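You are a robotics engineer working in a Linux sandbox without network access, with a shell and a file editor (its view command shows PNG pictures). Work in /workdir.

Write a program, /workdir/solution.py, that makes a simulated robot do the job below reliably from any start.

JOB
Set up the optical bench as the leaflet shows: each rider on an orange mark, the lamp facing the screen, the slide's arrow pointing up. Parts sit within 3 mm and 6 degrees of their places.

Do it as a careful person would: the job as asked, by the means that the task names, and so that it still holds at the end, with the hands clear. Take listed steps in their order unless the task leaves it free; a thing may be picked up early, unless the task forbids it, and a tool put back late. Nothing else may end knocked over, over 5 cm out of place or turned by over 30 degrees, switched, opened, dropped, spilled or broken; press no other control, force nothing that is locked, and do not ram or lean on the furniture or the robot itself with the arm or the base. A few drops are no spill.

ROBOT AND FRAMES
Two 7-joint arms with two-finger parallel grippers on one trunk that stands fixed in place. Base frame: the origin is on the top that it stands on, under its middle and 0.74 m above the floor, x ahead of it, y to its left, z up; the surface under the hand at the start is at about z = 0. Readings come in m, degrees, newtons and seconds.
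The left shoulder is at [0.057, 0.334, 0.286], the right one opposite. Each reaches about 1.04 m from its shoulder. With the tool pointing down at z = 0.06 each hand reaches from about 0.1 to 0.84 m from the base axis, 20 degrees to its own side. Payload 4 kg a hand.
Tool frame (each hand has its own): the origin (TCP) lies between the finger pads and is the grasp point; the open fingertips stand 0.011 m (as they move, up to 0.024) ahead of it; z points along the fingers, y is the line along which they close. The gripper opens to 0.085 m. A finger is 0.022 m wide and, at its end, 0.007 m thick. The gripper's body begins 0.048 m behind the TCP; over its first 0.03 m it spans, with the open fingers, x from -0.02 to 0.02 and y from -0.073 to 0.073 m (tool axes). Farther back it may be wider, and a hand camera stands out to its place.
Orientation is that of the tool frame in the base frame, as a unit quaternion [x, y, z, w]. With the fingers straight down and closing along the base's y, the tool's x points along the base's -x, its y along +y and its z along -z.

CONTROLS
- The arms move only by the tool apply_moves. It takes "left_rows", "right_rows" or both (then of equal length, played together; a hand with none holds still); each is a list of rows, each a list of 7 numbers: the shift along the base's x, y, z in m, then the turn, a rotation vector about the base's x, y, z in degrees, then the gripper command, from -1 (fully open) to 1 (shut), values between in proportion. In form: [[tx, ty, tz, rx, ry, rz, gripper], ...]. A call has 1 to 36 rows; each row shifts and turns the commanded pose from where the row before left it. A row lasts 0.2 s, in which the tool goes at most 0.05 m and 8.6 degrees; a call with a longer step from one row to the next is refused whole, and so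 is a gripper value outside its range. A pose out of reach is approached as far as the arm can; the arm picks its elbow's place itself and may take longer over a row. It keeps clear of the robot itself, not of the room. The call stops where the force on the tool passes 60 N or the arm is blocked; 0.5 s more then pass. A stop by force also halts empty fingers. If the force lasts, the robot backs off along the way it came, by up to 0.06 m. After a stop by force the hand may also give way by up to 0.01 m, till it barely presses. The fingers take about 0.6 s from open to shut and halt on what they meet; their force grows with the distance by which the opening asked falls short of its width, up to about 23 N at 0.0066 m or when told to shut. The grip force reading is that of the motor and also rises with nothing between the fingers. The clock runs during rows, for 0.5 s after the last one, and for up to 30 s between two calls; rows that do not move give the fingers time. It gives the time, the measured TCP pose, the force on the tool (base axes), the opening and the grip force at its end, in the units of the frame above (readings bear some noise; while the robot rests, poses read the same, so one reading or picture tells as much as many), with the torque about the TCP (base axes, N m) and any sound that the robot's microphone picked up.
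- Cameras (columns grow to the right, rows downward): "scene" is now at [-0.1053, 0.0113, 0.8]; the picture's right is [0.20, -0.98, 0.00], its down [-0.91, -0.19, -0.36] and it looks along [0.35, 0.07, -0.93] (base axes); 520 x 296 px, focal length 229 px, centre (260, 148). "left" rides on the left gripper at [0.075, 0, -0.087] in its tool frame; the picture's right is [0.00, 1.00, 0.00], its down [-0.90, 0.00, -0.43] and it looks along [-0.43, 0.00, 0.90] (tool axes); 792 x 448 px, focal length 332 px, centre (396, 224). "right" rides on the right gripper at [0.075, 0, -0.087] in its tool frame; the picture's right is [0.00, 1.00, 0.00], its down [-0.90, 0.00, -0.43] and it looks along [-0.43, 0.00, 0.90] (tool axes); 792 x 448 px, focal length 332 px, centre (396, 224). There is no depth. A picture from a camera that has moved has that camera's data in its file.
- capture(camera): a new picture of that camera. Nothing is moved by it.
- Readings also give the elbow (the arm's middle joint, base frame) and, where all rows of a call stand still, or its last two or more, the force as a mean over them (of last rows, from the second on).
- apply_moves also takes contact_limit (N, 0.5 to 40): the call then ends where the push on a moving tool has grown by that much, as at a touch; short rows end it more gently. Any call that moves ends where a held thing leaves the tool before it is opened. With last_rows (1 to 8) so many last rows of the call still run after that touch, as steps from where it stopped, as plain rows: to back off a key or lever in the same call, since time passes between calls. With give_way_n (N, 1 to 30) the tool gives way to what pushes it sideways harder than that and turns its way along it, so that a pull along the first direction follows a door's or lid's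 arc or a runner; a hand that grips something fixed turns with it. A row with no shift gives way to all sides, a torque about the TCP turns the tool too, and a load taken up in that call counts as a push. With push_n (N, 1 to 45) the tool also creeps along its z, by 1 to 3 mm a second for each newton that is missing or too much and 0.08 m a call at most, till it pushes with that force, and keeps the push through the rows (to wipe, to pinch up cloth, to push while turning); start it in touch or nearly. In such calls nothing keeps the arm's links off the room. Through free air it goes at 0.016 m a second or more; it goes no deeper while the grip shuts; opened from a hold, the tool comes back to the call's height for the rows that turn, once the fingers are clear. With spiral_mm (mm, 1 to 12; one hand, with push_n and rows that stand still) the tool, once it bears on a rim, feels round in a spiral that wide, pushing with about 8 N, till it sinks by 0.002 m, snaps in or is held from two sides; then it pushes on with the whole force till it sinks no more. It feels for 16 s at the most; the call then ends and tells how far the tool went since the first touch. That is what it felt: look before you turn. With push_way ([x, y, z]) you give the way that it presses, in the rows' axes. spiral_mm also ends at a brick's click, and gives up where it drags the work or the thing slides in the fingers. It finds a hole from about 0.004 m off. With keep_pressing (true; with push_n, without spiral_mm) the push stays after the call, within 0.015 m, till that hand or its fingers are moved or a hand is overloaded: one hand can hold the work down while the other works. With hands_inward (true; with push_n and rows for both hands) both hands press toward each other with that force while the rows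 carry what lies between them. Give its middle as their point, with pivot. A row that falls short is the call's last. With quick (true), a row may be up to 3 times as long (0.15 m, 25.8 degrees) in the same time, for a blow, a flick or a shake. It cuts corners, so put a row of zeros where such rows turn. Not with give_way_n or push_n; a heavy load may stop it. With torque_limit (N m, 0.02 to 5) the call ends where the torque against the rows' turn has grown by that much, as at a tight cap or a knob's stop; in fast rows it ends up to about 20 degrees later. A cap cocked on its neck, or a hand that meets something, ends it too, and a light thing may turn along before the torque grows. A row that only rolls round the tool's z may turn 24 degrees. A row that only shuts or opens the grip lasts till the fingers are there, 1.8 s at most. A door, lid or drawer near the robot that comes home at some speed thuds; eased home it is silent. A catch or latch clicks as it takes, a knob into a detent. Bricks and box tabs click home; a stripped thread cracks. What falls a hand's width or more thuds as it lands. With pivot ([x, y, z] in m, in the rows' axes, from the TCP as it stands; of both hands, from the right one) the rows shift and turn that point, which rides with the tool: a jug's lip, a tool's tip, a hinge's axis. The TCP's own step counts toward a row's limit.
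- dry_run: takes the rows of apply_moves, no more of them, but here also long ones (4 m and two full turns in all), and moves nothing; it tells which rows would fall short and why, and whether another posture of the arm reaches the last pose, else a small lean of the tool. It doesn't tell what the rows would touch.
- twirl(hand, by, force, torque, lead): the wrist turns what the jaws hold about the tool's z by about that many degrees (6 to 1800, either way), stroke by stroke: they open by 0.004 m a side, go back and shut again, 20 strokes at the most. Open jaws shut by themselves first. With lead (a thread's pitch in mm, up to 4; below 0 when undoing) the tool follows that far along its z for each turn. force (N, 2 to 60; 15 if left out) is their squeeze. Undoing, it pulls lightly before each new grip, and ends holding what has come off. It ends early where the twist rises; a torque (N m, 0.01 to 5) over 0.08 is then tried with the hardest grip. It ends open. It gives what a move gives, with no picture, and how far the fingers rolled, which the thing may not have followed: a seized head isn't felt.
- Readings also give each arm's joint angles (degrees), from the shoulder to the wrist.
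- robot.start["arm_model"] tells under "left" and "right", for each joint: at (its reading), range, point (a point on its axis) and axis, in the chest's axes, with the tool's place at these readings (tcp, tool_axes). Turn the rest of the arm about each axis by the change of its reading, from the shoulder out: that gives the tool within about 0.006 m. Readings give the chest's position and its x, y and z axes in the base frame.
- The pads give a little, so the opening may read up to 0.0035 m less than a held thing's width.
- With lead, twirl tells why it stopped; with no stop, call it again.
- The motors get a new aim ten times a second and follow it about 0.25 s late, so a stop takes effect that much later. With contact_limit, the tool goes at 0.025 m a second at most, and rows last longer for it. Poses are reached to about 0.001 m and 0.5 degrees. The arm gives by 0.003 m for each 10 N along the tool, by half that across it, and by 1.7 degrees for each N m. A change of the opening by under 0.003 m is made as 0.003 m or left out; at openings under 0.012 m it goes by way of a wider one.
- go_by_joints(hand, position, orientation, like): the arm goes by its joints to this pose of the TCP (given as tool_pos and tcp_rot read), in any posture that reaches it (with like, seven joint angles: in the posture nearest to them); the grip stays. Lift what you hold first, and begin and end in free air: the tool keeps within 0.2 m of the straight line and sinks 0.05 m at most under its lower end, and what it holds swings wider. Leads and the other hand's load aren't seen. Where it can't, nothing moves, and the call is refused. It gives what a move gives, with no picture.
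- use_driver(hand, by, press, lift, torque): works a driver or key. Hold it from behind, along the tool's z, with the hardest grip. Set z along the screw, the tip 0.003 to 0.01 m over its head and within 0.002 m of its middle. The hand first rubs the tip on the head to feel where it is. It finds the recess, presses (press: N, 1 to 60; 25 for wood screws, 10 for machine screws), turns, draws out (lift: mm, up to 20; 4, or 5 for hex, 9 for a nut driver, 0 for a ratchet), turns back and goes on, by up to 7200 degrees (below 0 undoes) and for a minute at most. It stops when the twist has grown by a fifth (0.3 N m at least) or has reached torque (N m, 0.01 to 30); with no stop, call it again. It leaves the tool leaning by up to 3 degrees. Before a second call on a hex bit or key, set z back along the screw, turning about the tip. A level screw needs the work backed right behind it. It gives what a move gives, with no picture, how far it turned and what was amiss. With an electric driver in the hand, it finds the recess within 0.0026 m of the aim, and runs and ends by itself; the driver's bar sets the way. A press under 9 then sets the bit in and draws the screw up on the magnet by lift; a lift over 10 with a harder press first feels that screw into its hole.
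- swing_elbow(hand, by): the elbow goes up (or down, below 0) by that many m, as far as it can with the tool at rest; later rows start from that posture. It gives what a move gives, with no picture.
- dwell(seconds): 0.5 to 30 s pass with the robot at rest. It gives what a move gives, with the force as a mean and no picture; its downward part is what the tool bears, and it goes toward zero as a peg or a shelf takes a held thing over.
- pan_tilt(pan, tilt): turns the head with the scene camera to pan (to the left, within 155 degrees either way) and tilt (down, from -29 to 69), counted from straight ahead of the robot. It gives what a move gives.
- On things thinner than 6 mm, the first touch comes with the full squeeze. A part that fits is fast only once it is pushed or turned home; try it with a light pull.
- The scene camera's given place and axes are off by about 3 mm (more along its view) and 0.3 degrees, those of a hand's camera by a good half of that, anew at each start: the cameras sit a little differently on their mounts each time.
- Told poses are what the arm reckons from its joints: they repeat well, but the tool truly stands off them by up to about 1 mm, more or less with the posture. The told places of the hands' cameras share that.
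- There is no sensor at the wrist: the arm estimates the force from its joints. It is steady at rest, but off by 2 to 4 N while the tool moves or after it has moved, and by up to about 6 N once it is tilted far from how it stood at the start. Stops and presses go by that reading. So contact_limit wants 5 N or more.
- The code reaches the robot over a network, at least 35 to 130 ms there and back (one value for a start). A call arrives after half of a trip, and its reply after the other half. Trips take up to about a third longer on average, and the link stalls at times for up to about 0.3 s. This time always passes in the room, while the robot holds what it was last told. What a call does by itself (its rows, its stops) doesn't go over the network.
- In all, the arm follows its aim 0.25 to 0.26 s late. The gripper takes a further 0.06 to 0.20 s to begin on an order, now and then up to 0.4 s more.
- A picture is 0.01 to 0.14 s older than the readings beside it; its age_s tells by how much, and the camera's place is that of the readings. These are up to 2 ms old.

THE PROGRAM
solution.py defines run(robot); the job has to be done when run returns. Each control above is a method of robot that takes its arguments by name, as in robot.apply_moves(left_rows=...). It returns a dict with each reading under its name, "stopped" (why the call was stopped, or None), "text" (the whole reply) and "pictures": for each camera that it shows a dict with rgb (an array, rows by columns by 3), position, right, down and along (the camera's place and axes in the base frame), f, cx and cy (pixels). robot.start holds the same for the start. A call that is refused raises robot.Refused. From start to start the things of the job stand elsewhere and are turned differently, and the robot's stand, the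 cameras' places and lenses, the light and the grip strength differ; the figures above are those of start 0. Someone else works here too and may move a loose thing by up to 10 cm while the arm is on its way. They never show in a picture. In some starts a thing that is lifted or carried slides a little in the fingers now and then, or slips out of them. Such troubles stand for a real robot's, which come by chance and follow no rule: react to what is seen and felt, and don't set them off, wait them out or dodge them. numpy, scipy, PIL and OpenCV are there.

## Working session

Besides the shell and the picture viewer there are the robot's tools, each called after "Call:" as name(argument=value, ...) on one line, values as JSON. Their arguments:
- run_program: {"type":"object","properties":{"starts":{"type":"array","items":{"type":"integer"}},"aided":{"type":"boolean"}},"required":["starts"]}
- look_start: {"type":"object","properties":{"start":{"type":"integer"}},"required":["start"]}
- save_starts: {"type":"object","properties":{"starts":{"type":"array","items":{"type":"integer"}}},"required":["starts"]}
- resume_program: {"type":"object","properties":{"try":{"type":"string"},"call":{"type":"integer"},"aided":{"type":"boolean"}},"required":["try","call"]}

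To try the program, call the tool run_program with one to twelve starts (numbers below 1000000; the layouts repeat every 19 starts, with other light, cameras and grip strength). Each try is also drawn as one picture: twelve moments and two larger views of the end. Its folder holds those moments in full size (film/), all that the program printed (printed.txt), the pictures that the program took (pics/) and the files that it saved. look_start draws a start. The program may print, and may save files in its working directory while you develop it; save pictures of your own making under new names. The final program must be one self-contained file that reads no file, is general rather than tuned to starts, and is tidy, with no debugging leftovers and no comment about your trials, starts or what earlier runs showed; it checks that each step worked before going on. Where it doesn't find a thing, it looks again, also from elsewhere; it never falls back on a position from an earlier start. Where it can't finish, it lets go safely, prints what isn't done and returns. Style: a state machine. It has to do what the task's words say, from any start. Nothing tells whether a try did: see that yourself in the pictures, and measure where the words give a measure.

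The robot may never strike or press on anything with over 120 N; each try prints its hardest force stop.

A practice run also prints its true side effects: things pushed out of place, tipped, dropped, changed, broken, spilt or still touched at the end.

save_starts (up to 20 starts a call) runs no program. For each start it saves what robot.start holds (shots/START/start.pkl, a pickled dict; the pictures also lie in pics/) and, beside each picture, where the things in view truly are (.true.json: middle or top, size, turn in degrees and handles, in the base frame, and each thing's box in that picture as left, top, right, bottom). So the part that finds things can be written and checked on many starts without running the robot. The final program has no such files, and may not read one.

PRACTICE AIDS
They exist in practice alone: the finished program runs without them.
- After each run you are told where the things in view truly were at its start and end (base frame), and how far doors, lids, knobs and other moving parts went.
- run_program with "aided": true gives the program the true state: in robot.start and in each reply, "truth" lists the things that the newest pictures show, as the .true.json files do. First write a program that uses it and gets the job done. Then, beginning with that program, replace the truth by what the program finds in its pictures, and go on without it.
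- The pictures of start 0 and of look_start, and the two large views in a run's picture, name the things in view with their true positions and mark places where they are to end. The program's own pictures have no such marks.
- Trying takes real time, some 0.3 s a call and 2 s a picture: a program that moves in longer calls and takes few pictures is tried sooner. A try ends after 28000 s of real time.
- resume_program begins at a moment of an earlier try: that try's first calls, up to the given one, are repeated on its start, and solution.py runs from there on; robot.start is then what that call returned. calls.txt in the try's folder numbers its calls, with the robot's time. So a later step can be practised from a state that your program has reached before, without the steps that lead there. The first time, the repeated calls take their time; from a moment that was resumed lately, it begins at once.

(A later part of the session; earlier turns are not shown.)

```bash
cd /workdir; cat src/a_geometry.py src/b_models.py
```

```text
"""Sets up an optical bench: riders onto the rail's marks, optics into the riders, plates into the optics.

Every part is a union of convex solids. The same models serve to find the parts in the pictures,
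to choose grasps that keep clear of everything, and to line a held part up with its seat.
"""
import contextlib
import copy
import itertools
from collections import Counter
from dataclasses import dataclass, field
from enum import Enum, IntEnum, auto
from functools import cached_property, lru_cache, partial

import cv2
import numpy as np
from scipy import ndimage
from scipy.sparse import csgraph
from scipy.spatial import ConvexHull
from scipy.spatial.transform import Rotation

MM = 0.001
DEG = np.pi / 180
X, Y, Z = np.eye(3)


# ---------------------------------------------------------------- poses (4 x 4 matrices)

def pose(position=(0, 0, 0), axes=None):
    matrix = np.eye(4)
    matrix[:3, 3] = position
    if axes is not None:
        matrix[:3, :3] = axes
    return matrix


def poses(positions, axes):
    matrices = np.tile(np.eye(4), (len(axes), 1, 1))
    matrices[:, :3, 3], matrices[:, :3, :3] = positions, axes
    return matrices


def spin(vectors):
    return Rotation.from_rotvec(vectors).as_matrix()


def turn(axis, degrees):
    return pose(axes=spin(np.asarray(axis) * degrees * DEG))


def spin_of(matrix):
    return Rotation.from_matrix(matrix[:3, :3]).as_rotvec()


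def inverse(matrix):
    return pose(-matrix[:3, :3].T @ matrix[:3, 3], matrix[:3, :3].T)


def carry(matrix, points):
    """The points as moved by one pose, or by each of a stack of poses."""
    shift = matrix[:3, 3] if matrix.ndim == 2 else matrix[:, None, :3, 3]
    return np.asarray(points) @ np.swapaxes(matrix[..., :3, :3], -1, -2) + shift


def shifted(matrix, step):
    return pose(step) @ matrix


def unit(vectors):
    vectors = np.asarray(vectors, float)
    return vectors / (np.linalg.norm(vectors, axis=-1, keepdims=True) + 1e-12)


def length(vectors):
    return np.sqrt(np.einsum("...i,...i", vectors, vectors))


def apart(first, second):
    return length(first[:3, 3] - second[:3, 3])


def angle_between(first, second):
    """The turn from one pose to the other, in degrees."""
    cosine = (np.sum(first[:3, :3] * second[:3, :3]) - 1) / 2
    return np.arccos(np.clip(cosine, -1, 1)) / DEG


def between(first, second, share):
    """The pose that lies this share of the way from the first to the second."""
    return pose(first[:3, 3] + (second[:3, 3] - first[:3, 3]) * share,
                spin(spin_of(second @ inverse(first)) * share) @ first[:3, :3])


def upright(position, degrees):
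    return pose(position) @ turn(Z, degrees)


def facing(position, along, downward):
    """A pose with its z along the given way and its y as near as can be to the other one."""
    along = unit(along)
    right = unit(np.cross(downward, along))
    return pose(position, np.c_[right, np.cross(along, right), along])


def spread_directions(count):
    heights, angles = np.linspace(1, -1, 2 * count + 1)[1::2], np.arange(count) * np.pi * (3 - np.sqrt(5))
    return np.c_[np.sqrt(1 - heights ** 2)[:, None] * np.c_[np.cos(angles), np.sin(angles)], heights]


def lattice(*axes):
    return np.stack(np.meshgrid(*axes, indexing="ij"), -1)


# ---------------------------------------------------------------- shapes

class Paint(IntEnum):
    NONE = 0
    RED = 1
    GREEN = 2
    BLUE = 3
    YELLOW = 4
    ORANGE = 5
    WOOD = 6
    BLACK = 7
    SMOKE = 8
    WHITE = 9
    METAL = 10
    ROBOT = 11
    MIXED = 12


class Solid:
    """The convex hull of some corners, given in mm."""

    def __init__(self, corners, paint):
        self.corners = np.asarray(corners, float) * MM
        self.paint = paint
        hull = ConvexHull(self.corners)
        self.triangles = self.corners[hull.simplices]
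        same = np.abs(hull.equations[:, None] - hull.equations).max(2) < 1e-6
        self.planes = hull.equations[np.unique(same.argmax(1))]

    def edges(self):
        on = np.abs(self.corners @ self.planes[:, :3].T + self.planes[:, 3]) < 1e-7
        for i, j in zip(*np.nonzero(np.triu(on.astype(int) @ on.T >= 2, 1))):
            yield self.corners[i], self.corners[j]

    def skin(self, spacing):
        for a, b, c in self.triangles:
            count = int(max(length(b - a), length(c - a), length(c - b)) / spacing) + 1
            i, j = np.triu_indices(count + 1)
            yield a + np.outer(i / count, b - a) + np.outer((j - i) / count, c - a)


def box(xs, ys, zs, paint):
    return Solid(list(itertools.product(xs, ys, zs)), paint)


def prism(outline, axis, span, paint):
    return Solid([np.insert(np.asarray(p, float), axis, s) for p in outline for s in span], paint)


def circle(radius, height, sides=24):
    angles = (np.arange(sides) + 0.5) * 2 * np.pi / sides
    radius = radius * (1 + (np.pi / sides) ** 2 / 4)
    return np.c_[radius * np.cos(angles), height + radius * np.sin(angles)]


class Shape:
    """A rigid union of solids."""

    def __init__(self, solids, spacing=2.5 * MM):
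        self.solids, self.spacing = solids, spacing
        self.planes = np.vstack([s.planes for s in solids])
        self.firsts = np.cumsum([0] + [len(s.planes) for s in solids[:-1]])
        self.paints = np.array([s.paint for s in solids])
        self.corners = np.vstack([s.corners for s in solids])
        self.low, self.high = self.corners.min(0), self.corners.max(0)
        self.middle = (self.low + self.high) / 2
        self.radius = length(self.corners - self.middle).max()
        self.centres = np.array([s.corners.mean(0) for s in solids])
        self.radii = np.array([length(s.corners - c).max() for s, c in zip(solids, self.centres)])

    @cached_property
    def edge_points(self):
        """Points along the edges, and the way each edge runs."""
        points, ways = [], []
        for start, end in (edge for solid in self.solids for edge in solid.edges()):
            count = int(length(end - start) / self.spacing + 0.4)
            points += [start + (end - start) * (k + 0.5) / count for k in range(count)]
            ways += [unit(end - start)] * count
        first = np.unique(np.round(points, 5), axis=0, return_index=True)[1]
        return np.array(points)[first], np.array(ways)[first]

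    @cached_property
    def skin(self):
        """Points all over the surface, about two spacings apart."""
        points = np.vstack([self.corners] + [p for solid in self.solids for p in solid.skin(2 * self.spacing)])
        points = points[np.unique(np.round(points / (2 * self.spacing)), axis=0, return_index=True)[1]]
        return points[self.distance(points) > -0.5 * MM]

    @cached_property
    def aspects(self):
        """Directions all round and, as seen from each, evenly spread points with their paints."""
        directions, seen = spread_directions(150), []
        steps = np.arange(-self.radius, self.radius, 3 * MM)
        for direction in directions:
            eye = self.middle + direction * 0.3
            screen = facing(self.middle, -direction, (0.3, 0.5, 0.8))
            rays = unit(carry(screen, lattice(steps, steps, [0]).reshape(-1, 3)) - eye)
            depth, paint, _ = self.cast(eye, rays)
            seen.append(np.c_[eye + rays * np.minimum(depth, 1)[:, None], paint][paint > 0])
        most = max(map(len, seen))
        table = np.array([np.pad(rows, ((0, most - len(rows)), (0, 0))) for rows in seen], np.float32)
        return directions, table[..., :3], table[..., 3].astype(int)

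    def distance(self, points, within=0.03):
        """No more than each point's distance from the surface; below 0 inside. Beyond within it is rough."""
        result = np.maximum(self.low - points, points - self.high).max(-1)
        near = result < within
        heights = points[near] @ self.planes[:, :3].T + self.planes[:, 3]
        result[near] = np.maximum(result[near], np.maximum.reduceat(heights, self.firsts, 1).min(1))
        return result

    def cast(self, origin, rays):
        """Distance, paint and surface normal where each unit ray first meets the shape."""
        depth, paint, normal = np.full(len(rays), np.inf), np.zeros(len(rays), int), np.zeros((len(rays), 3))
        toward = self.centres - origin
        near = np.sum(toward ** 2, 1) - np.maximum(rays @ toward.T, 0) ** 2 < self.radii ** 2
        for k in np.nonzero(near.any(0))[0]:
            rows, planes = np.nonzero(near[:, k])[0], self.solids[k].planes
            slope = rays[rows] @ planes[:, :3].T + 1e-12
            reach = -(planes[:, :3] @ origin + planes[:, 3]) / slope
            entries = np.where(slope < 0, reach, -np.inf)
            enter, leave = entries.max(1), np.where(slope > 0, reach, np.inf).min(1)
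            hit = (enter < leave) & (enter > 0) & (enter < depth[rows])
            rows = rows[hit]
            depth[rows], paint[rows], normal[rows] = enter[hit], self.paints[k], planes[entries[hit].argmax(1), :3]
        return depth, paint, normal


# ---------------------------------------------------------------- the kit (mm)
# Optics: the origin is under the collar, z up the stem, x along the light.

BEAM = pose((0, 0, 0.045))


def stem():
    tip = [(x * half, y * half, z) for half, z in ((3.5, -24), (5, -21.5), (5, 0)) for x in (-1, 1) for y in (-1, 1)]
    return [Solid(tip, Paint.METAL), box((-9, 9), (-9, 9), (0, 14), Paint.BLACK)]


STEM = Shape(stem())


def lamp_shape():
    return Shape(stem() + [
        box((-8, 8), (-6, 6), (14, 26), Paint.BLACK),
        Solid([(x, *p) for x, radius in ((-26, 18), (-23, 20), (18.2, 20)) for p in circle(radius, 45)], Paint.RED),
        prism(circle(16, 45), 0, (18.2, 30), Paint.BLACK),
        prism(circle(5, 45, 12), 0, (-27.5, -26), Paint.BLACK)])


def frame_shape():
    solids = stem() + [box((-8, 8), (-30, 30), (14, 20), Paint.BLUE)]
    for side in (-1, 1):
        solids.append(box((-8, 8), (25.8 * side, 30 * side), (20, 54), Paint.BLUE))
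        for face in (-1, 1):
            cheek = [(8 * face, 20), (2 * face, 20), (2 * face, 50), (4 * face, 54), (8 * face, 54)]
            solids.append(prism(cheek, 1, (20 * side, 25.8 * side), Paint.BLUE))
    return Shape(solids)


def lens_shape():
    outer, inner = circle(28, 45), circle(22, 45)
    ring = [prism([outer[k - 1], outer[k], inner[k], inner[k - 1]], 0, (-6, 6), Paint.GREEN) for k in range(24)]
    glass = prism(inner, 0, (-1.5, 1.5), Paint.METAL)
    return Shape(stem() + [box((-5, 5), (-6, 6), (14, 17.5), Paint.BLACK), glass] + ring)


def clip_shape():
    solids = stem() + [box((-8, 8), (-45, 45), (8, 14), Paint.YELLOW)]
    for side in (-1, 1):
        solids.append(box((-8, 8), (40.8 * side, 45 * side), (14, 32), Paint.YELLOW))
        wall = [(8 * side, 14), (2 * side, 14), (2 * side, 28), (4 * side, 32), (8 * side, 32)]
        solids.append(prism(wall, 1, (-40.8, 40.8), Paint.YELLOW))
    return Shape(solids)


def slide_shape():
    """The origin is in the middle of the lower edge, x across the plate, z the way the arrow points."""
    return Shape([box((-1.5, 1.5), (-25, 25), (0, 50), Paint.SMOKE),
                  box((-1.6, 1.6), (-3.6, 3.6), (8, 26), Paint.WHITE),
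                  prism([(-12, 26), (12, 26), (0, 42)], 0, (-1.6, 1.6), Paint.WHITE)])


def screen_shape():
    return Shape([box((-1.5, 1.5), (-40, 40), (0, 70), Paint.WHITE)])


def rider_shape():
    """The origin is between the feet, x along the rail."""
    solids = [box((-20, 20), (-22, 22), (14, 22), Paint.BLACK)]
    for side in (-1, 1):
        solids += [box((-20, 20), (15.9 * side, 22 * side), (0, 14), Paint.BLACK),
                   box((-11, 11), (5.4 * side, 11 * side), (22, 50), Paint.BLACK),
                   box((5.4 * side, 11 * side), (-5.4, 5.4), (22, 50), Paint.BLACK),
                   box((-1, 1), (22 * side, 22.2 * side), (0, 22), Paint.WHITE)]
    return Shape(solids)


def rail_shape(marks=()):
    """The origin is under the middle, x from the red end to the black one."""
    ridge = [(y * half, z) for half, z in ((15.5, 24), (15.5, 39), (12.5, 42)) for y in (-1, 1)]
    solids = [box((-210, 210), (-35, 35), (6, 24), Paint.METAL), prism(ridge, 0, (-204, 204), Paint.METAL),
              box((-210, -204), (-16, 16), (24, 42), Paint.RED), box((204, 210), (-16, 16), (24, 42), Paint.BLACK)]
    for x in np.asarray(marks) / MM:
        solids.append(box((x - 1.5, x + 1.5), (-12, 12), (42, 42.2), Paint.ORANGE))
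        solids += [prism([(x - 9, 35 * side), (x + 9, 35 * side), (x, 21 * side)], 2, (24, 24.2), Paint.ORANGE)
                   for side in (-1, 1)]
    return Shape(solids, 4 * MM)


def board_shape():
    return Shape([box((-100, 100), (-130, 130), (0, 22), Paint.WOOD)], 6 * MM)


def leaflet_shape():
    """The origin is in the middle of the sheet's lower edge, x away from the reader."""
    return Shape([prism([(0, 0), (0, 3), (142, 265), (195, 0)], 1, (-210, 210), Paint.MIXED)], 8 * MM)


@dataclass(eq=False)
class Kind:
    """A kind of part.

    pinches: where the pads may bear (mm), the axis they close along, the width there (mm), a cost.
    lookalikes: turns about its middle after which it looks nearly the same.
    depth: how far it sinks into its seat.
    twins: turns about its middle after which it serves just as well.
    girth: the width of its round about the beam, if it has one.
    """
    shape: Shape
    paint: Paint
    pinches: list
    lookalikes: list
    depth: float
    twins: tuple = (turn(Z, 180),)
    girth: float = 0

    def relabellings(self):
        middle = pose(self.shape.middle)
        return [np.eye(4)] + [middle @ twin @ inverse(middle) for twin in self.twins]


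def around_x(degrees):
    return spin(X * degrees * DEG) @ Y


COLLAR = [((0, 0, 5), X, 18, 2.5), ((0, 0, 5), Y, 18, 2.5)]
KINDS = {
    "rider": Kind(rider_shape(), Paint.BLACK,
                  [((0, 0, 39), Y, 22, 0), ((0, 0, 39), X, 22, 0.3), ((0, 0, 15), Y, 44, 1), ((0, 0, 18), X, 40, 1.5)],
                  [turn(Z, 90)], 14 * MM),
    "lamp": Kind(lamp_shape(), Paint.RED,
                 [((-2, 0, 45), around_x(a), 40, 0) for a in range(-60, 61, 15)] + [((2, 0, 45), X, 56, 2.5)]
                 + [((-21, 0, 45), around_x(a), 40, 1.5) for a in (-75, 75, 90)] + COLLAR,
                 [turn(Z, 180)], 24 * MM, (), 40 * MM),
    "frame": Kind(frame_shape(), Paint.BLUE,
                  [((0, 0, 40), Y, 60, 0), ((0, 0, 26), Y, 60, 0.3), ((0, 0, 11), X, 18, 1.5)]
                  + [((0, y, 40), X, 16, 1) for y in (-25, 25)] + COLLAR[1:], [], 24 * MM),
    "lens": Kind(lens_shape(), Paint.GREEN,
                 [((0, 0, 45), around_x(a), 56, 0) for a in range(-60, 61, 15)]
                 + [(around_x(a) * 23 + 45 * Z, X, 12, 0.8) for a in range(0, 181, 45)] + COLLAR,
                 [], 24 * MM, girth=56 * MM),
    "clip": Kind(clip_shape(), Paint.YELLOW,
                 [((0, y, 24), X, 16, abs(y) / 40) for y in (-28, 0, 28)]
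                 + [((0, y, 20), Z, 24, 1.5) for y in (-30, 30)] + COLLAR, [], 24 * MM),
    "slide": Kind(slide_shape(), Paint.SMOKE,
                  [((0, 0, 38), X, 3, 0), ((0, 0, 42), Y, 50, 2), ((0, 0, 25), Y, 50, 1.5), ((0, 0, 25), Z, 50, 1.5)]
                  + [((0, y, z), X, 3, 0.6) for y in (-14, 14) for z in (12, 40)],
                  [], 34 * MM),
    "screen": Kind(screen_shape(), Paint.WHITE,
                   [((0, 0, 56), X, 3, 0), ((0, 0, 35), Z, 70, 1.5), ((0, 0, 40), Y, 80, 3)]
                   + [((0, y, z), X, 3, 0.8) for y in (-28, 28) for z in (16, 54)], [turn(X, 90)], 18 * MM,
                   (turn(X, 180), turn(Y, 180), turn(Z, 180))),
}


# ---------------------------------------------------------------- the hand (mm, tool frame)

def finger_advance(width):
    """How far the fingertips stand ahead of the TCP at this opening."""
    return 0.011 + 0.96 * (np.sqrt(0.05715 ** 2 - (width / 2 - 0.0049) ** 2) - 0.04305)


def finger_solids(opening_mm):
    half, tip = opening_mm / 2, finger_advance(opening_mm * MM) / MM
    pad = [(x * across, tip - z) for across, z in ((11, 37.5), (11, 4.5), (9.7, 1.3), (6.5, 0)) for x in (-1, 1)]
    back = [(6.5, 40), (13.4, 40), (13.4, 11), (11, 6), (6.5, 6)]
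    return [solid for side in (-1, 1) for solid in (
        prism(pad, 1, (side * half, side * (half + 6.5)), Paint.ROBOT),
        prism([(side * (half + y), tip - z) for y, z in back], 0, (-7.2, 7.2), Paint.ROBOT))]


@lru_cache(maxsize=256)
def hand_shape(opening_mm):
    half, tip = opening_mm / 2, finger_advance(opening_mm * MM) / MM
    swing = 0.59 - np.arctan2(half - 4.9, tip + 32.55)
    crank = (30.6 + 32 * np.cos(swing), -83 + 32 * np.sin(swing))
    knuckle, hinge = (half + 7.8, tip - 43), (half + 25.8, tip - 50)
    links = [([knuckle, hinge], 8), ([knuckle, (12.7, -76)], 19.5), ([hinge, crank], 14), ([crank, (30.6, -83)], 6)]
    solids = [prism([(side * (p[0] + y), p[1] + z) for p in ends for y, z in circle(6.3, 0, 8)], 0, (-depth, depth),
                    Paint.ROBOT) for ends, depth in links for side in (-1, 1)]
    palm = [(y * across, z) for across, z in ((18, -48), (42, -80), (38, -110)) for y in (-1, 1)]
    solids += [prism(palm, 0, (-18, 18), Paint.ROBOT), prism(circle(39, 0, 10), 2, (-172, -100), Paint.ROBOT),
               box((-54, -28), (-20, 20), (-123, -86), Paint.ROBOT), box((30, 70), (-8, 8), (-132, -100), Paint.ROBOT),
               box((64, 104), (-20, 20), (-120, -78), Paint.ROBOT), box((30, 89), (-46, 46), (-172, -140), Paint.ROBOT)]
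    return Shape(finger_solids(opening_mm) + solids)


def hand_at(width):
    return hand_shape(round(width / MM, 1))


def hand_points(width):
    return thinned_hand(round(width / MM))


@lru_cache(maxsize=None)
def thinned_hand(opening_mm):
    """The hand's surface: closely spaced at the fingers, thinned out farther back."""
    points = hand_shape(opening_mm).skin
    cells = np.round(points / np.select([points[:, 2:] > -0.03, points[:, 2:] > -0.075], [MM, 9 * MM], 14 * MM))
    return points[np.unique(np.c_[cells, points[:, 2] > -0.03, points[:, 2] > -0.075], axis=0, return_index=True)[1]]


@dataclass(eq=False)
class Body:
    """A shape with a pose: in the base frame, or in the tool frame of the hand that holds it."""
    name: str
    shape: Shape
    pose: np.ndarray
    hand: str = None

    def at(self, new_pose, hand=None):
        return Body(self.name, self.shape, new_pose, hand)

    @property
    def middle(self):
        return carry(self.pose, self.shape.middle)

    def distance(self, points, within=0.03):
        return self.shape.distance(carry(inverse(self.pose), points), within)


# ---------------------------------------------------------------- the arms

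HANDS = ("left", "right")
OTHER = {"left": "right", "right": "left"}
SIDE = {"left": 1, "right": -1}
SIGNS = {"left": np.array([-1, 1, 1, 1, 1, 1, 1]), "right": np.array([1, 1, -1, 1, -1, 1, -1])}
LOWEST = np.array([-175, -126, -175, 2, -175, -117, -175])
HIGHEST = np.array([175, 126, 175, 145, 175, 117, 175])
UPPER_ARM, FOREARM, WRIST = 0.4208, 0.3143, 0.3095
LIMB_RADIUS = 0.055
OPEN = 0.085
SWIVELS = np.arange(-84, 85, 12) * DEG
HALF_TURN = np.diag([-1.0, -1.0, 1.0])


def shoulder(hand):
    return np.array([0.06, 0.33 * SIDE[hand], 0.286])


def arm_at(hand, joints):
    """The elbows, wrists and tool poses for rows of joint angles."""
    angles = np.atleast_2d(joints) * SIGNS[hand] * DEG
    upper = Rotation.from_euler("ZY", angles[:, :2]).as_matrix()
    fore = upper @ Rotation.from_euler("ZY", angles[:, 2:4]).as_matrix()
    tool = fore @ Rotation.from_euler("ZYZ", angles[:, 4:]).as_matrix() @ HALF_TURN
    elbows = shoulder(hand) + upper[:, :, 2] * UPPER_ARM
    wrists = elbows + fore[:, :, 2] * FOREARM
    return elbows, wrists, poses(wrists + tool[:, :, 2] * WRIST, tool)


def ball_angles(axes):
    """Both sets of z-y-z angles that make up each of the turns."""
    angles = np.c_[np.arctan2(axes[:, 1, 2], axes[:, 0, 2]), np.arccos(np.clip(axes[:, 2, 2], -1, 1)),
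                   np.arctan2(axes[:, 2, 1], -axes[:, 2, 0])] / DEG
    return angles, (angles * (1, -1, 1) + (360, 180, 360)) % 360 - 180


def postures(hand, tool):
    """Joint angles for the tool pose, one row for each branch and elbow swivel, always in the same order."""
    reach = tool[:3, 3] - WRIST * tool[:3, 2] - shoulder(hand)
    span, way = length(reach), unit(reach)
    if not abs(UPPER_ARM - FOREARM) < span < UPPER_ARM + FOREARM - 0.01:
        return np.full((4 * len(SWIVELS), 7), 999.0)
    bend = np.arccos((span ** 2 - UPPER_ARM ** 2 - FOREARM ** 2) / (2 * UPPER_ARM * FOREARM))
    along, up = (span ** 2 + UPPER_ARM ** 2 - FOREARM ** 2) / (2 * span), unit(Z - way * way[2])
    outward = np.outer(np.cos(SWIVELS), up) + np.outer(np.sin(SWIVELS), np.cross(way, up))
    upper = (way * along + outward * np.sqrt(UPPER_ARM ** 2 - along ** 2)) / UPPER_ARM
    hinge = unit(np.cross(upper, way))
    first = np.stack([np.cross(hinge, upper), hinge, upper], 2)
    last = (first @ spin(Y * bend)).transpose(0, 2, 1) @ tool[:3, :3] @ HALF_TURN
    bends = np.full(len(SWIVELS), bend / DEG)
    return np.vstack([np.c_[a, bends, b] for a in ball_angles(first) for b in ball_angles(last)]) * SIGNS[hand]


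def joint_room(joints):
    return np.minimum(joints - LOWEST, HIGHEST - joints)


@lru_cache(maxsize=None)
def limb_shape(span):
    return Shape([prism(circle(LIMB_RADIUS / MM, 0, 8), 2, (-45, span / MM + 45), Paint.ROBOT)])


def arm_bodies(hand, joints, tool):
    elbow, wrist = arm_at(hand, joints)[0][0], tool[:3, 3] - WRIST * tool[:3, 2]
    limbs = [(shoulder(hand), elbow, UPPER_ARM), (elbow, wrist, FOREARM), (wrist, tool[:3, 3], 0.09)]
    return [Body("arm", limb_shape(span), facing(start, end - start, (0.3, 0.5, 0.8))) for start, end, span in limbs]


def trunk(padding):
    columns = [(0.06, 0.33, 52, 300), (0.06, -0.33, 52, 300), (0, 0, 80, 130), (-0.03, 0, 65, 850)]
    return [Body("trunk", Shape([prism(circle(radius + padding, 0, 12), 2, (0, height), Paint.ROBOT)]), pose((x, y, 0)))
            for x, y, radius, height in columns]


TRUNK, KEEP_OUT = trunk(0), trunk(11)
```

```bash
cd /workdir; cat src/h_job.py
```

```text
# ---------------------------------------------------------------- the job

class State(Enum):
    SURVEY = auto()
    SEARCH = auto()
    CHOOSE = auto()
    NUDGE = auto()
    APPROACH = auto()
    GRASP = auto()
    CARRY = auto()
    HAND_OVER = auto()
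    ALIGN = auto()
    INSERT = auto()
    TRIM = auto()
    RELEASE = auto()
    CHECK = auto()
    SET_DOWN = auto()
    RECOVER = auto()
    FINISH = auto()
    DONE = auto()


# Rounds of looks at the table, for the left hand and mirrored for the right:
# the camera's place, its bearing and how far it looks up from straight down.
OUTLOOKS = [[((0.40, 0.22, 0.42), 0, 22), ((0.25, 0.12, 0.42), 0, 10), ((0.27, 0.40, 0.42), 0, 12)],
            [((0.18, 0.30, 0.36), 20, 18), ((0.33, 0.10, 0.36), 60, 20), ((0.36, 0.42, 0.38), -80, 20)],
            [((0.20, 0.08, 0.32), -20, 5), ((0.20, 0.42, 0.32), 30, 10), ((0.40, 0.30, 0.36), 10, 8)]]
MARGINS = (3 * MM, 1.5 * MM, 0.0)
POISE = 3 * MM
ASIDES = np.array([0, 0, 0.6, -0.6, 1.1, -1.1]) * MM
MOST_TRIES = 7
MOST_CARRIES = 6
MOST_SETBACKS = 25


class Job:
    """The state machine. Each state's method does its work and returns the next state.

    part: the body being taken or just let go. held: the body in the fingers, which grip it where it is pinch wide.
    taken: the held body as it sat when the fingers shut on it.
    ways_out: the poses by which each hand gets back to free air. shunned: (hand, tool pose) pairs that led to a setback.
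    """

    def __init__(self, robot):
        self.rig, self.bench = Rig(robot), Bench()
        self.views, self.round, self.inspected = [], 0, False
        self.tries, self.setbacks, self.shunned = Counter(), 0, []
        self.step = self.part = self.visit = self.held = self.taken = self.pinch = None
        self.margin, self.observing = MARGINS[0], False
        self.handed, self.carried, self.unseen = 0, 0, 0
        self.ways_out = {hand: [] for hand in HANDS}

    def run(self):
        state = State.SURVEY
        while state is not State.DONE:
            try:
                state = getattr(self, state.name.lower())()
            except (Setback, self.rig.robot.Refused) as setback:
                print(f"{state.name.lower()}: {setback}")
                self.setbacks += 1
                state = State.RECOVER if self.setbacks < MOST_SETBACKS else State.FINISH

    # ---- helpers

    def planner(self):
        joints = {hand: self.rig.joints(hand) for hand in HANDS}
        return Planner(self.bench.things(), self.bench.goal(self.step), joints, self.shunned)

    def load(self):
        """The held part, if any, in the base frame."""
        return [self.held.at(self.rig.tool(self.held.hand) @ self.held.pose)] if self.held else []

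    def travel(self, hand, goal, joints):
        holding = self.held is not None and self.held.hand == hand
        self.rig.travel(hand, goal, joints, self.bench.things() + self.load() * (not holding), self.held if holding else None)

    def visit_by(self, way_point):
        """Travels to one of the poses of the Visit; if the arm can't get there, that Visit is shunned."""
        try:
            self.travel(self.visit.hand, self.visit.poses()[way_point], self.visit.joints[way_point])
        except Setback:
            self.shunned.append((self.visit.hand, self.visit.tool))
            raise

    def withdraw(self, hand):
        """Takes the hand back to free air the way that it came."""
        while self.ways_out[hand]:
            self.rig.move(hand, self.ways_out[hand].pop(0), 0.006, 25)

    def park(self, hand, patient=True):
        """Takes the hand out of the way; if it can't get by, the other one goes first."""
        self.withdraw(hand)
        try:
            self.travel(hand, REST[hand], rest_posture(hand))
        except Setback:
            if not patient:
                raise
            self.park(OTHER[hand], False)
            self.park(hand, False)

    def cameras(self, hand):
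        """Fresh views: from the other hand if it is observing, and last from this one."""
        return self.rig.look(*[OTHER[hand]] * self.observing, hand)

    def leeway(self):
        """How the held part can move between the pads."""
        return ROLLING if self.pinch == KINDS[self.held.name].girth else PINCHED

    def slipped_out(self):
        width = self.rig.width(self.held.hand)
        return width < self.pinch / 2 - 2 * MM or (self.rig.emptied[self.held.hand] and width < 5 * MM)

    def follow_held(self, views):
        """Finds the held part anew in the fingers. False if it isn't seen there."""
        if self.slipped_out():
            return False
        down = -views[-1].tools[self.held.hand][2, :3] * (1, 0, 1)
        sighting = follow(squared(self.held, self.leeway().roll), views, self.bench.things(), self.leeway(),
                          0.6 if len(views) == 1 else 0.9, [down * 6 * MM, down * 12 * MM],
                          partial(between_pads, width=self.pinch))
        seen = min(sighting.merit, sighting.support) > 0.4
        if seen:
            self.held = sighting.body
        return seen

    # ---- finding and choosing

    def survey(self):
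        """Looks the whole table over."""
        self.views, self.round = [], 0
        return State.SEARCH

    def search(self):
        """Takes one more round of looks, and finds what all of them show."""
        self.observing = False
        for hand in sorted(HANDS, key=lambda side: self.rig.tool(side)[1, 3] * SIDE[side]):
            self.park(hand)
        for hand in HANDS:
            self.rig.grip(hand, OPEN)
            views = [view for outlook in OUTLOOKS[self.round] for view in self.look_from(hand, *outlook)]
            if views and hand not in self.rig.table_colour:
                self.rig.calibrate(hand, views)
            self.views += views
            self.park(hand)
        self.round += 1
        found = self.bench.take_stock(self.views)
        self.inspected = True
        if self.round < len(OUTLOOKS) and (not found or any(map(self.bench.missing, KINDS))):
            return State.SEARCH
        return State.CHOOSE if found else State.FINISH

    def look_from(self, hand, position, bearing, rise):
        ahead = spin(Z * bearing * SIDE[hand] * DEG) @ X
        along = ahead * np.sin(rise * DEG) - Z * np.cos(rise * DEG)
        tool = facing(np.multiply(position, (1, SIDE[hand], 1)), along, ahead) @ inverse(self.rig.mount[hand])
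        joints, _ = best_postures(hand, [tool], self.bench.things() + KEEP_OUT, self.rig.joints(hand))
        if joints is not None:
            with contextlib.suppress(Setback):
                self.travel(hand, tool, joints[0])
                return self.rig.look(hand)
        return []

    def choose(self):
        """Takes up the first step of the leaflet that is still open, and plans how to take its part."""
        bench = self.bench
        for self.step in STEPS:
            parts = [body for body in bench.loose if body.name == self.step.name]
            ready = self.step not in bench.seated and self.step.seat in (None, *bench.seated)
            if ready and parts and self.tries[self.step] < MOST_TRIES:
                self.tries[self.step] += 1
                planned = self.plan_taking(parts)
                cramped = not planned or (self.margin < MARGINS[0] and self.tries[self.step] > 2)
                push = cramped and next(filter(None, map(self.planner().nudging, parts)), None)
                if push or planned:
                    self.visit = push or self.visit
                    return State.NUDGE if push else State.APPROACH
        return State.FINISH if self.inspected else State.SURVEY

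    def plan_taking(self, parts):
        for self.margin in MARGINS:
            plan = self.planner().picking(parts, self.margin)
            if plan is not None:
                self.part, self.visit = plan
                return True
        return False

    def nudge(self):
        """Pushes a part that the fingers can't get round into the open."""
        rig, visit, hand = self.rig, self.visit, self.visit.hand
        self.park(OTHER[hand])
        rig.grip(hand, 0)
        self.visit_by(0)
        self.shunned.append((hand, visit.tool))
        self.ways_out[hand] = [visit.above]
        rig.move(hand, shifted(visit.hover, Z * 4 * MM), 0.005, 9)
        rig.feel(hand, shifted(visit.hover, -Z * 6 * MM), 0.001, 7)
        start = shifted(rig.tool(hand), Z * MM)
        rig.move(hand, start)
        rig.feel(hand, shifted(start, (visit.tool - visit.hover)[:3, 3]), 0.003, 10)
        clear = between(rig.tool(hand), start, 0.15)
        self.ways_out[hand] = [clear, shifted(clear, Z * TRAVEL_FLOOR)]
        return State.SURVEY

    # ---- taking a part

    def approach(self):
        """Comes over the part and down to it, finding it anew at each halt."""
        hand, views = self.visit.hand, []
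        self.observing = False
        self.park(OTHER[hand])
        self.rig.grip(hand, self.visit.opening)
        self.visit_by(0)
        for halt in ("above", "hover"):
            if halt == "hover":
                self.ways_out[hand] = [self.visit.above]
                self.rig.move(hand, self.visit.hover, 0.006, 10)
            views += self.rig.look(hand)
            if self.bench.disturbed(views[-1:]):
                print("a part has been moved")
                return State.SURVEY
            sighting = follow(self.part, views, self.bench.things(self.part), RESTING, 0.75)
            if sighting.merit > 0.5 and not self.replan_visit(sighting.body.pose):
                self.withdraw(hand)
                return State.CHOOSE
        return State.GRASP

    def replan_visit(self, found):
        """Moves the part to where it was found, and the planned grip along with it. False if that grip won't do now."""
        old, part = self.visit, self.part
        twins = [found @ twin for twin in KINDS[part.name].relabellings()]
        found = min(twins, key=lambda twin: angle_between(twin, part.pose))
        tool, part.pose = clear_of_floor(found @ inverse(part.pose) @ old.tool, old.width, self.bench.things()), found
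        obstacles = self.planner().obstacles(old.hand, part)
        self.visit = plan_visit(old.hand, part, tool, old.width, obstacles, old.joints[0], self.margin - 1.5 * MM)
        if self.visit is None or angle_between(tool, old.tool) > 20:
            return False
        self.rig.grip(old.hand, self.visit.opening)
        return True

    def grasp(self):
        """Shuts the fingers on the part, lifts it, and sees how it sits in them."""
        rig, visit, hand = self.rig, self.visit, self.visit.hand
        self.inspected, self.handed, self.carried, self.unseen = False, 0, 0, 0
        self.shunned.append((hand, visit.tool))
        rig.move(hand, visit.hover, 0.006, 10)
        self.ways_out[hand] = [visit.hover, visit.above]
        self.reach(visit)
        self.pinch_part(visit)
        self.bench.loose.remove(self.part)
        planned = inverse(visit.tool) @ self.part.pose
        self.held = self.part.at(shifted(planned, (inverse(rig.tool(hand)) @ visit.tool)[:3, 3] * (1, 0, 1)), hand)
        self.taken = self.held
        self.ways_out[hand] = [shifted(rig.tool(hand), visit.raised[:3, 3] - visit.tool[:3, 3])]
        self.withdraw(hand)
        self.follow_held(rig.look(hand))
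        return State.CARRY

    def reach(self, visit):
        """Brings the open fingers round the part; round a flat one, they feel for the floor first."""
        rig, hand = self.rig, visit.hand
        rig.move(hand, backed(visit.tool, 4 * MM), 0.003, 9)
        if bite(self.part.shape, inverse(self.part.pose) @ visit.tool, visit.width) > 3.5 * MM:
            if not rig.feel(hand, visit.tool, 0.002, 9):
                rig.move(hand, backed(rig.tool(hand), 1.5 * MM))
        else:
            rig.feel(hand, shifted(visit.tool, -Z * 6 * MM), 0.001, 7)
            growth = finger_advance(visit.width) - finger_advance(visit.opening)
            rig.move(hand, backed(rig.tool(hand), growth + 0.8 * MM))

    def pinch_part(self, visit):
        self.rig.grip(visit.hand, visit.width + 3 * MM, visit.width - 2 * MM, 0)
        if not -6 * MM < self.rig.width(visit.hand) - visit.width < 4 * MM:
            self.rig.grip(visit.hand, visit.opening)
            raise Setback(f"the fingers didn't meet the {self.step.name} as expected")
        self.pinch = visit.width

    # ---- bringing it to its seat

    def plan_seating(self):
        for self.margin in MARGINS:
            plan = self.planner().placing(self.held, self.pinch, self.margin)
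            if plan is not None:
                _, self.held, self.visit = plan
                return True
        return False

    def carry(self):
        """Brings the part over its seat, and the other hand's camera to where it shows the two best."""
        hand = self.held.hand
        if self.slipped_out():
            print(f"the {self.held.name} has slipped out")
            self.held = None
            return State.SURVEY
        self.observing, self.carried = False, self.carried + 1
        if self.carried > MOST_CARRIES or self.unseen > 1:
            return State.SET_DOWN
        self.park(OTHER[hand])
        if not self.plan_seating():
            return State.HAND_OVER if self.handed < 2 else State.SET_DOWN
        self.visit_by(-1)
        for tool, joints in self.observers()[:3]:
            with contextlib.suppress(Setback):
                self.travel(OTHER[hand], tool, joints)
                self.observing = True
                break
        return State.ALIGN

    def observers(self):
        """Poses and postures for the other hand, by how well both cameras would then gauge the part against its seat."""
        rig, visit, hand, other = self.rig, self.visit, self.held.hand, OTHER[self.held.hand]
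        rig.grip(other, OPEN)
        entry, poised, planner = self.bench.entry(self.step), self.poised(), self.planner()
        obstacles = self.bench.things() + KEEP_OUT + self.load() + rig.arm(hand)
        for tool, joints in zip(visit.poses(), visit.joints):
            obstacles += arm_bodies(hand, joints, tool) + [Body("hand", hand_at(visit.opening), tool)]
        options = []
        for cost, tool, joints in viewpoints(other, entry[:3, 3] + Z * 0.015, rig.mount[other], obstacles, rig.joints(other))[:30]:
            tools = {hand: poised, other: tool}
            result = self.stack_fit([rig.eye(other, tools, visit.joints[2]), rig.eye(hand, tools, joints)]).foresee()
            doubt = result.doubt(self.held, self.bench.seat(self.step))
            options.append((doubt / MM + 0.04 * cost + 0.1 * planner.grudge(other, tool, 0.12), tool, joints))
        return [option[1:] for option in sorted(options, key=lambda option: option[0])]

    def seating_tool(self):
        return self.bench.goal(self.step) @ inverse(self.held.pose)

    def poised(self):
        """The tool pose that holds the part just above the mouth of its seat."""
        return shifted(self.seating_tool(), Z * (KINDS[self.step.name].depth + POISE))

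    def stack_fit(self, views):
        """A Fit of the held part and the stack that it goes on. The last view, from the holding hand, sets the frame."""
        entry = self.bench.entry(self.step)
        free = self.bench.stack_freedoms(self.step.stack()[:-1], entry)
        free[self.held] = self.leeway().freedom(self.held, 2)
        drifting = {view: freedom(entry, 1.5, 0.3) for view in views[:-1]}
        return Fit(free, views, self.bench.things(), drifting, entry[:3, 3])

    def gauge(self):
        """Measures where the held part and its seat are. Returns the part's pose in the frame of its goal."""
        views = self.cameras(self.held.hand)
        if not self.follow_held(views):
            self.unseen += 1
            raise Setback(f"the {self.held.name} isn't seen in the fingers")
        result = self.stack_fit(views).run((8, 5, 3, 3, 2, 2))
        self.bench.restack()
        if max(result.support(self.bench.seat(self.step), view) for view in views) < 0.25:
            self.unseen += 1
            raise Setback(f"the seat of the {self.step.name} isn't seen")
        self.unseen = 0
        return inverse(self.bench.goal(self.step)) @ views[-1].placed(self.held)

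    def align(self):
        """Lines the part up with its seat, just above the mouth."""
        hand = self.held.hand
        self.shunned += [(OTHER[hand], self.rig.tool(OTHER[hand]))] * self.observing
        self.gauge()
        if not self.plan_seating() or angle_between(self.visit.tool, self.rig.tool(hand)) > 25:
            return State.CARRY
        self.rig.move(hand, shifted(self.poised(), Z * 0.02), 0.008)
        self.ways_out[hand] = [self.visit.raised]
        for _ in range(3):
            aim = self.poised()
            self.rig.move(hand, aim, 0.005, 10)
            self.gauge()
            if apart(aim, self.poised()) < 1.2 * MM and angle_between(aim, self.poised()) < 1.5:
                break
        return State.INSERT

    def insert(self):
        """Lowers the part until it rests; where it meets the rim of its seat, tries again a little to either side."""
        rig, hand, depth = self.rig, self.held.hand, KINDS[self.step.name].depth
        for aside in ASIDES:
            step = self.bench.goal(self.step)[:3, 1] * aside
            poised, home = shifted(self.poised(), step), shifted(self.seating_tool(), step - Z * 0.5 * MM)
            rig.move(hand, poised, 0.004, 10)
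            self.ways_out[hand] = [poised, self.visit.raised]
            for limit in (7, 10, 14):
                rig.feel(hand, home, 0.0012, limit)
                if (rig.tool(hand) - home)[2, 3] > depth - 3 * MM:
                    break
                short = self.gauge()[2, 3]
                if short < 1.5 * MM:
                    return State.TRIM
                if short > depth - 3 * MM:
                    break
                home = shifted(home, Z * (self.seating_tool() - home)[2, 3] - Z * 0.5 * MM)
            rig.move(hand, shifted(poised, Z * (self.poised() - poised)[2, 3]), 0.004, 25)
            self.gauge()
        raise Setback(f"the {self.step.name} doesn't go into its seat")

    def trim(self):
        """Slides the rider onto its mark, by itself or by the part that stands in it."""
        hand = self.held.hand
        for _ in range(3):
            tool = self.rig.tool(hand)
            off = self.bench.off_mark(self.step, tool @ self.held.pose)
            if abs(off) < (1.0 if self.step.seat is None else 1.7) * MM:
                break
            self.rig.feel(hand, shifted(tool, -self.bench.rail.pose[:3, 0] * off + Z * 0.3 * MM), 0.001, 9)
            self.gauge()
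        return State.RELEASE

    def release(self):
        hand, visit = self.held.hand, self.visit
        tool = self.rig.tool(hand)
        self.part, self.held = self.held.at(tool @ self.held.pose), None
        self.bench.loose.append(self.part)
        self.rig.grip(hand, self.pinch - 2 * MM, self.pinch + 3 * MM, visit.opening)
        self.ways_out[hand] = [backed(tool, BACK_OFF), shifted(backed(tool, BACK_OFF), (visit.above - visit.hover)[:3, 3])]
        self.withdraw(hand)
        return State.CHECK

    def check(self):
        """Sees that the part stays in its place now that it has been let go."""
        bench, step, part = self.bench, self.step, self.part
        views, entry = self.cameras(self.visit.hand), bench.entry(step)
        free = bench.stack_freedoms(step.stack()[:-1], entry)
        free[part] = freedom(entry, 1.5, 1.5, list(free.values())[-1])
        drifting = {view: freedom(entry, 1.5, 0.3) for view in views[:-1]}
        result = Fit(free, views, bench.things(), drifting, entry[:3, 3]).run()
        bench.restack()
        if judge(part, result, views, bench.things()).merit < 0.4:
            print(f"the {step.name} isn't seen in its place")
            return State.SURVEY
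        part.pose = righted(part, views, bench.things(part)).pose
        if bench.sits(part, step, 0) and bench.true_to_mark(part, step):
            bench.loose.remove(part)
            bench.seated[step], self.shunned = part, []
            bench.restack()
        else:
            print(f"the {step.name} doesn't sit right")
        return State.CHOOSE

    # ---- detours

    def hand_over(self):
        """Passes the part to the other hand, in a grip that can seat it."""
        rig, giver, taker = self.rig, self.held.hand, OTHER[self.held.hand]
        plans = (self.planner().hand_over(self.held, self.pinch, margin) for margin in MARGINS)
        plan = next((plan for plan in plans if plan is not None), None)
        if plan is None:
            return State.SET_DOWN
        given, joints, visit = plan
        self.handed += 1
        grasp = inverse(given @ self.held.pose) @ visit.tool
        self.travel(giver, given, joints)
        rig.grip(taker, visit.opening)
        self.travel(taker, visit.above, visit.joints[0])
        self.ways_out[taker], self.observing = [visit.above], True
        for distance in (BACK_OFF, 0.0):
            views = self.cameras(taker)
            if not self.follow_held(views):
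                self.unseen += 1
                raise Setback(f"the {self.held.name} isn't seen in the fingers")
            tool = views[-1].placed(self.held) @ grasp
            if apart(tool, visit.tool) > 8 * MM or angle_between(tool, visit.tool) > 12:
                raise Setback(f"the {self.step.name} has shifted in the fingers")
            rig.move(taker, backed(tool, distance), 0.004, 9)
        opening = min(self.pinch + 0.014, OPEN)
        self.pinch_part(visit)
        self.held = self.taken = self.held.at(inverse(grasp), taker)
        self.ways_out[taker] = []
        rig.grip(giver, opening)
        self.ways_out[giver] = [backed(rig.tool(giver), 0.07)]
        self.withdraw(giver)
        self.follow_held(self.cameras(taker))
        return State.CARRY

    def set_down(self):
        """Lays the part on a free spot of the table."""
        hand = self.held.hand
        with contextlib.suppress(Setback):
            self.park(OTHER[hand])
        self.visit = visit = self.planner().laying(self.held, self.pinch) or self.planner().laying(self.taken, self.pinch)
        if visit is None:
            raise Setback(f"there is no room to lay the {self.held.name} down")
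        self.visit_by(-1)
        self.ways_out[hand] = [visit.raised]
        if self.rig.feel(hand, shifted(visit.tool, Z * 0.02), 0.005, 8):
            self.rig.feel(hand, shifted(visit.tool, -Z * 0.01), 0.001, 7)
        self.held, tool = None, self.rig.tool(hand)
        self.rig.grip(hand, self.pinch + 2 * MM, visit.opening)
        self.ways_out[hand] = [backed(tool, BACK_OFF), shifted(backed(tool, BACK_OFF), (visit.above - visit.hover)[:3, 3])]
        self.withdraw(hand)
        return State.SURVEY

    def recover(self):
        """Gets the hands clear after a setback, and goes on from what they hold."""
        for hand in sorted(HANDS, key=lambda side: self.held is not None and self.held.hand == side):
            self.withdraw(hand)
        return State.CARRY if self.held else State.SURVEY

    def finish(self):
        """Lets go safely, clears the hands away, and tells what isn't done."""
        chores = [self.set_down] * (self.held is not None) + [partial(self.park, hand) for hand in HANDS]
        for chore in chores:
            with contextlib.suppress(Setback, self.rig.robot.Refused):
                chore()
        open_steps = [str(step) for step in STEPS if step not in self.bench.seated]
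        print("not done: " + ", ".join(open_steps) if open_steps else "the bench is set up")
        return State.DONE


def run(robot):
    Job(robot).run()
```

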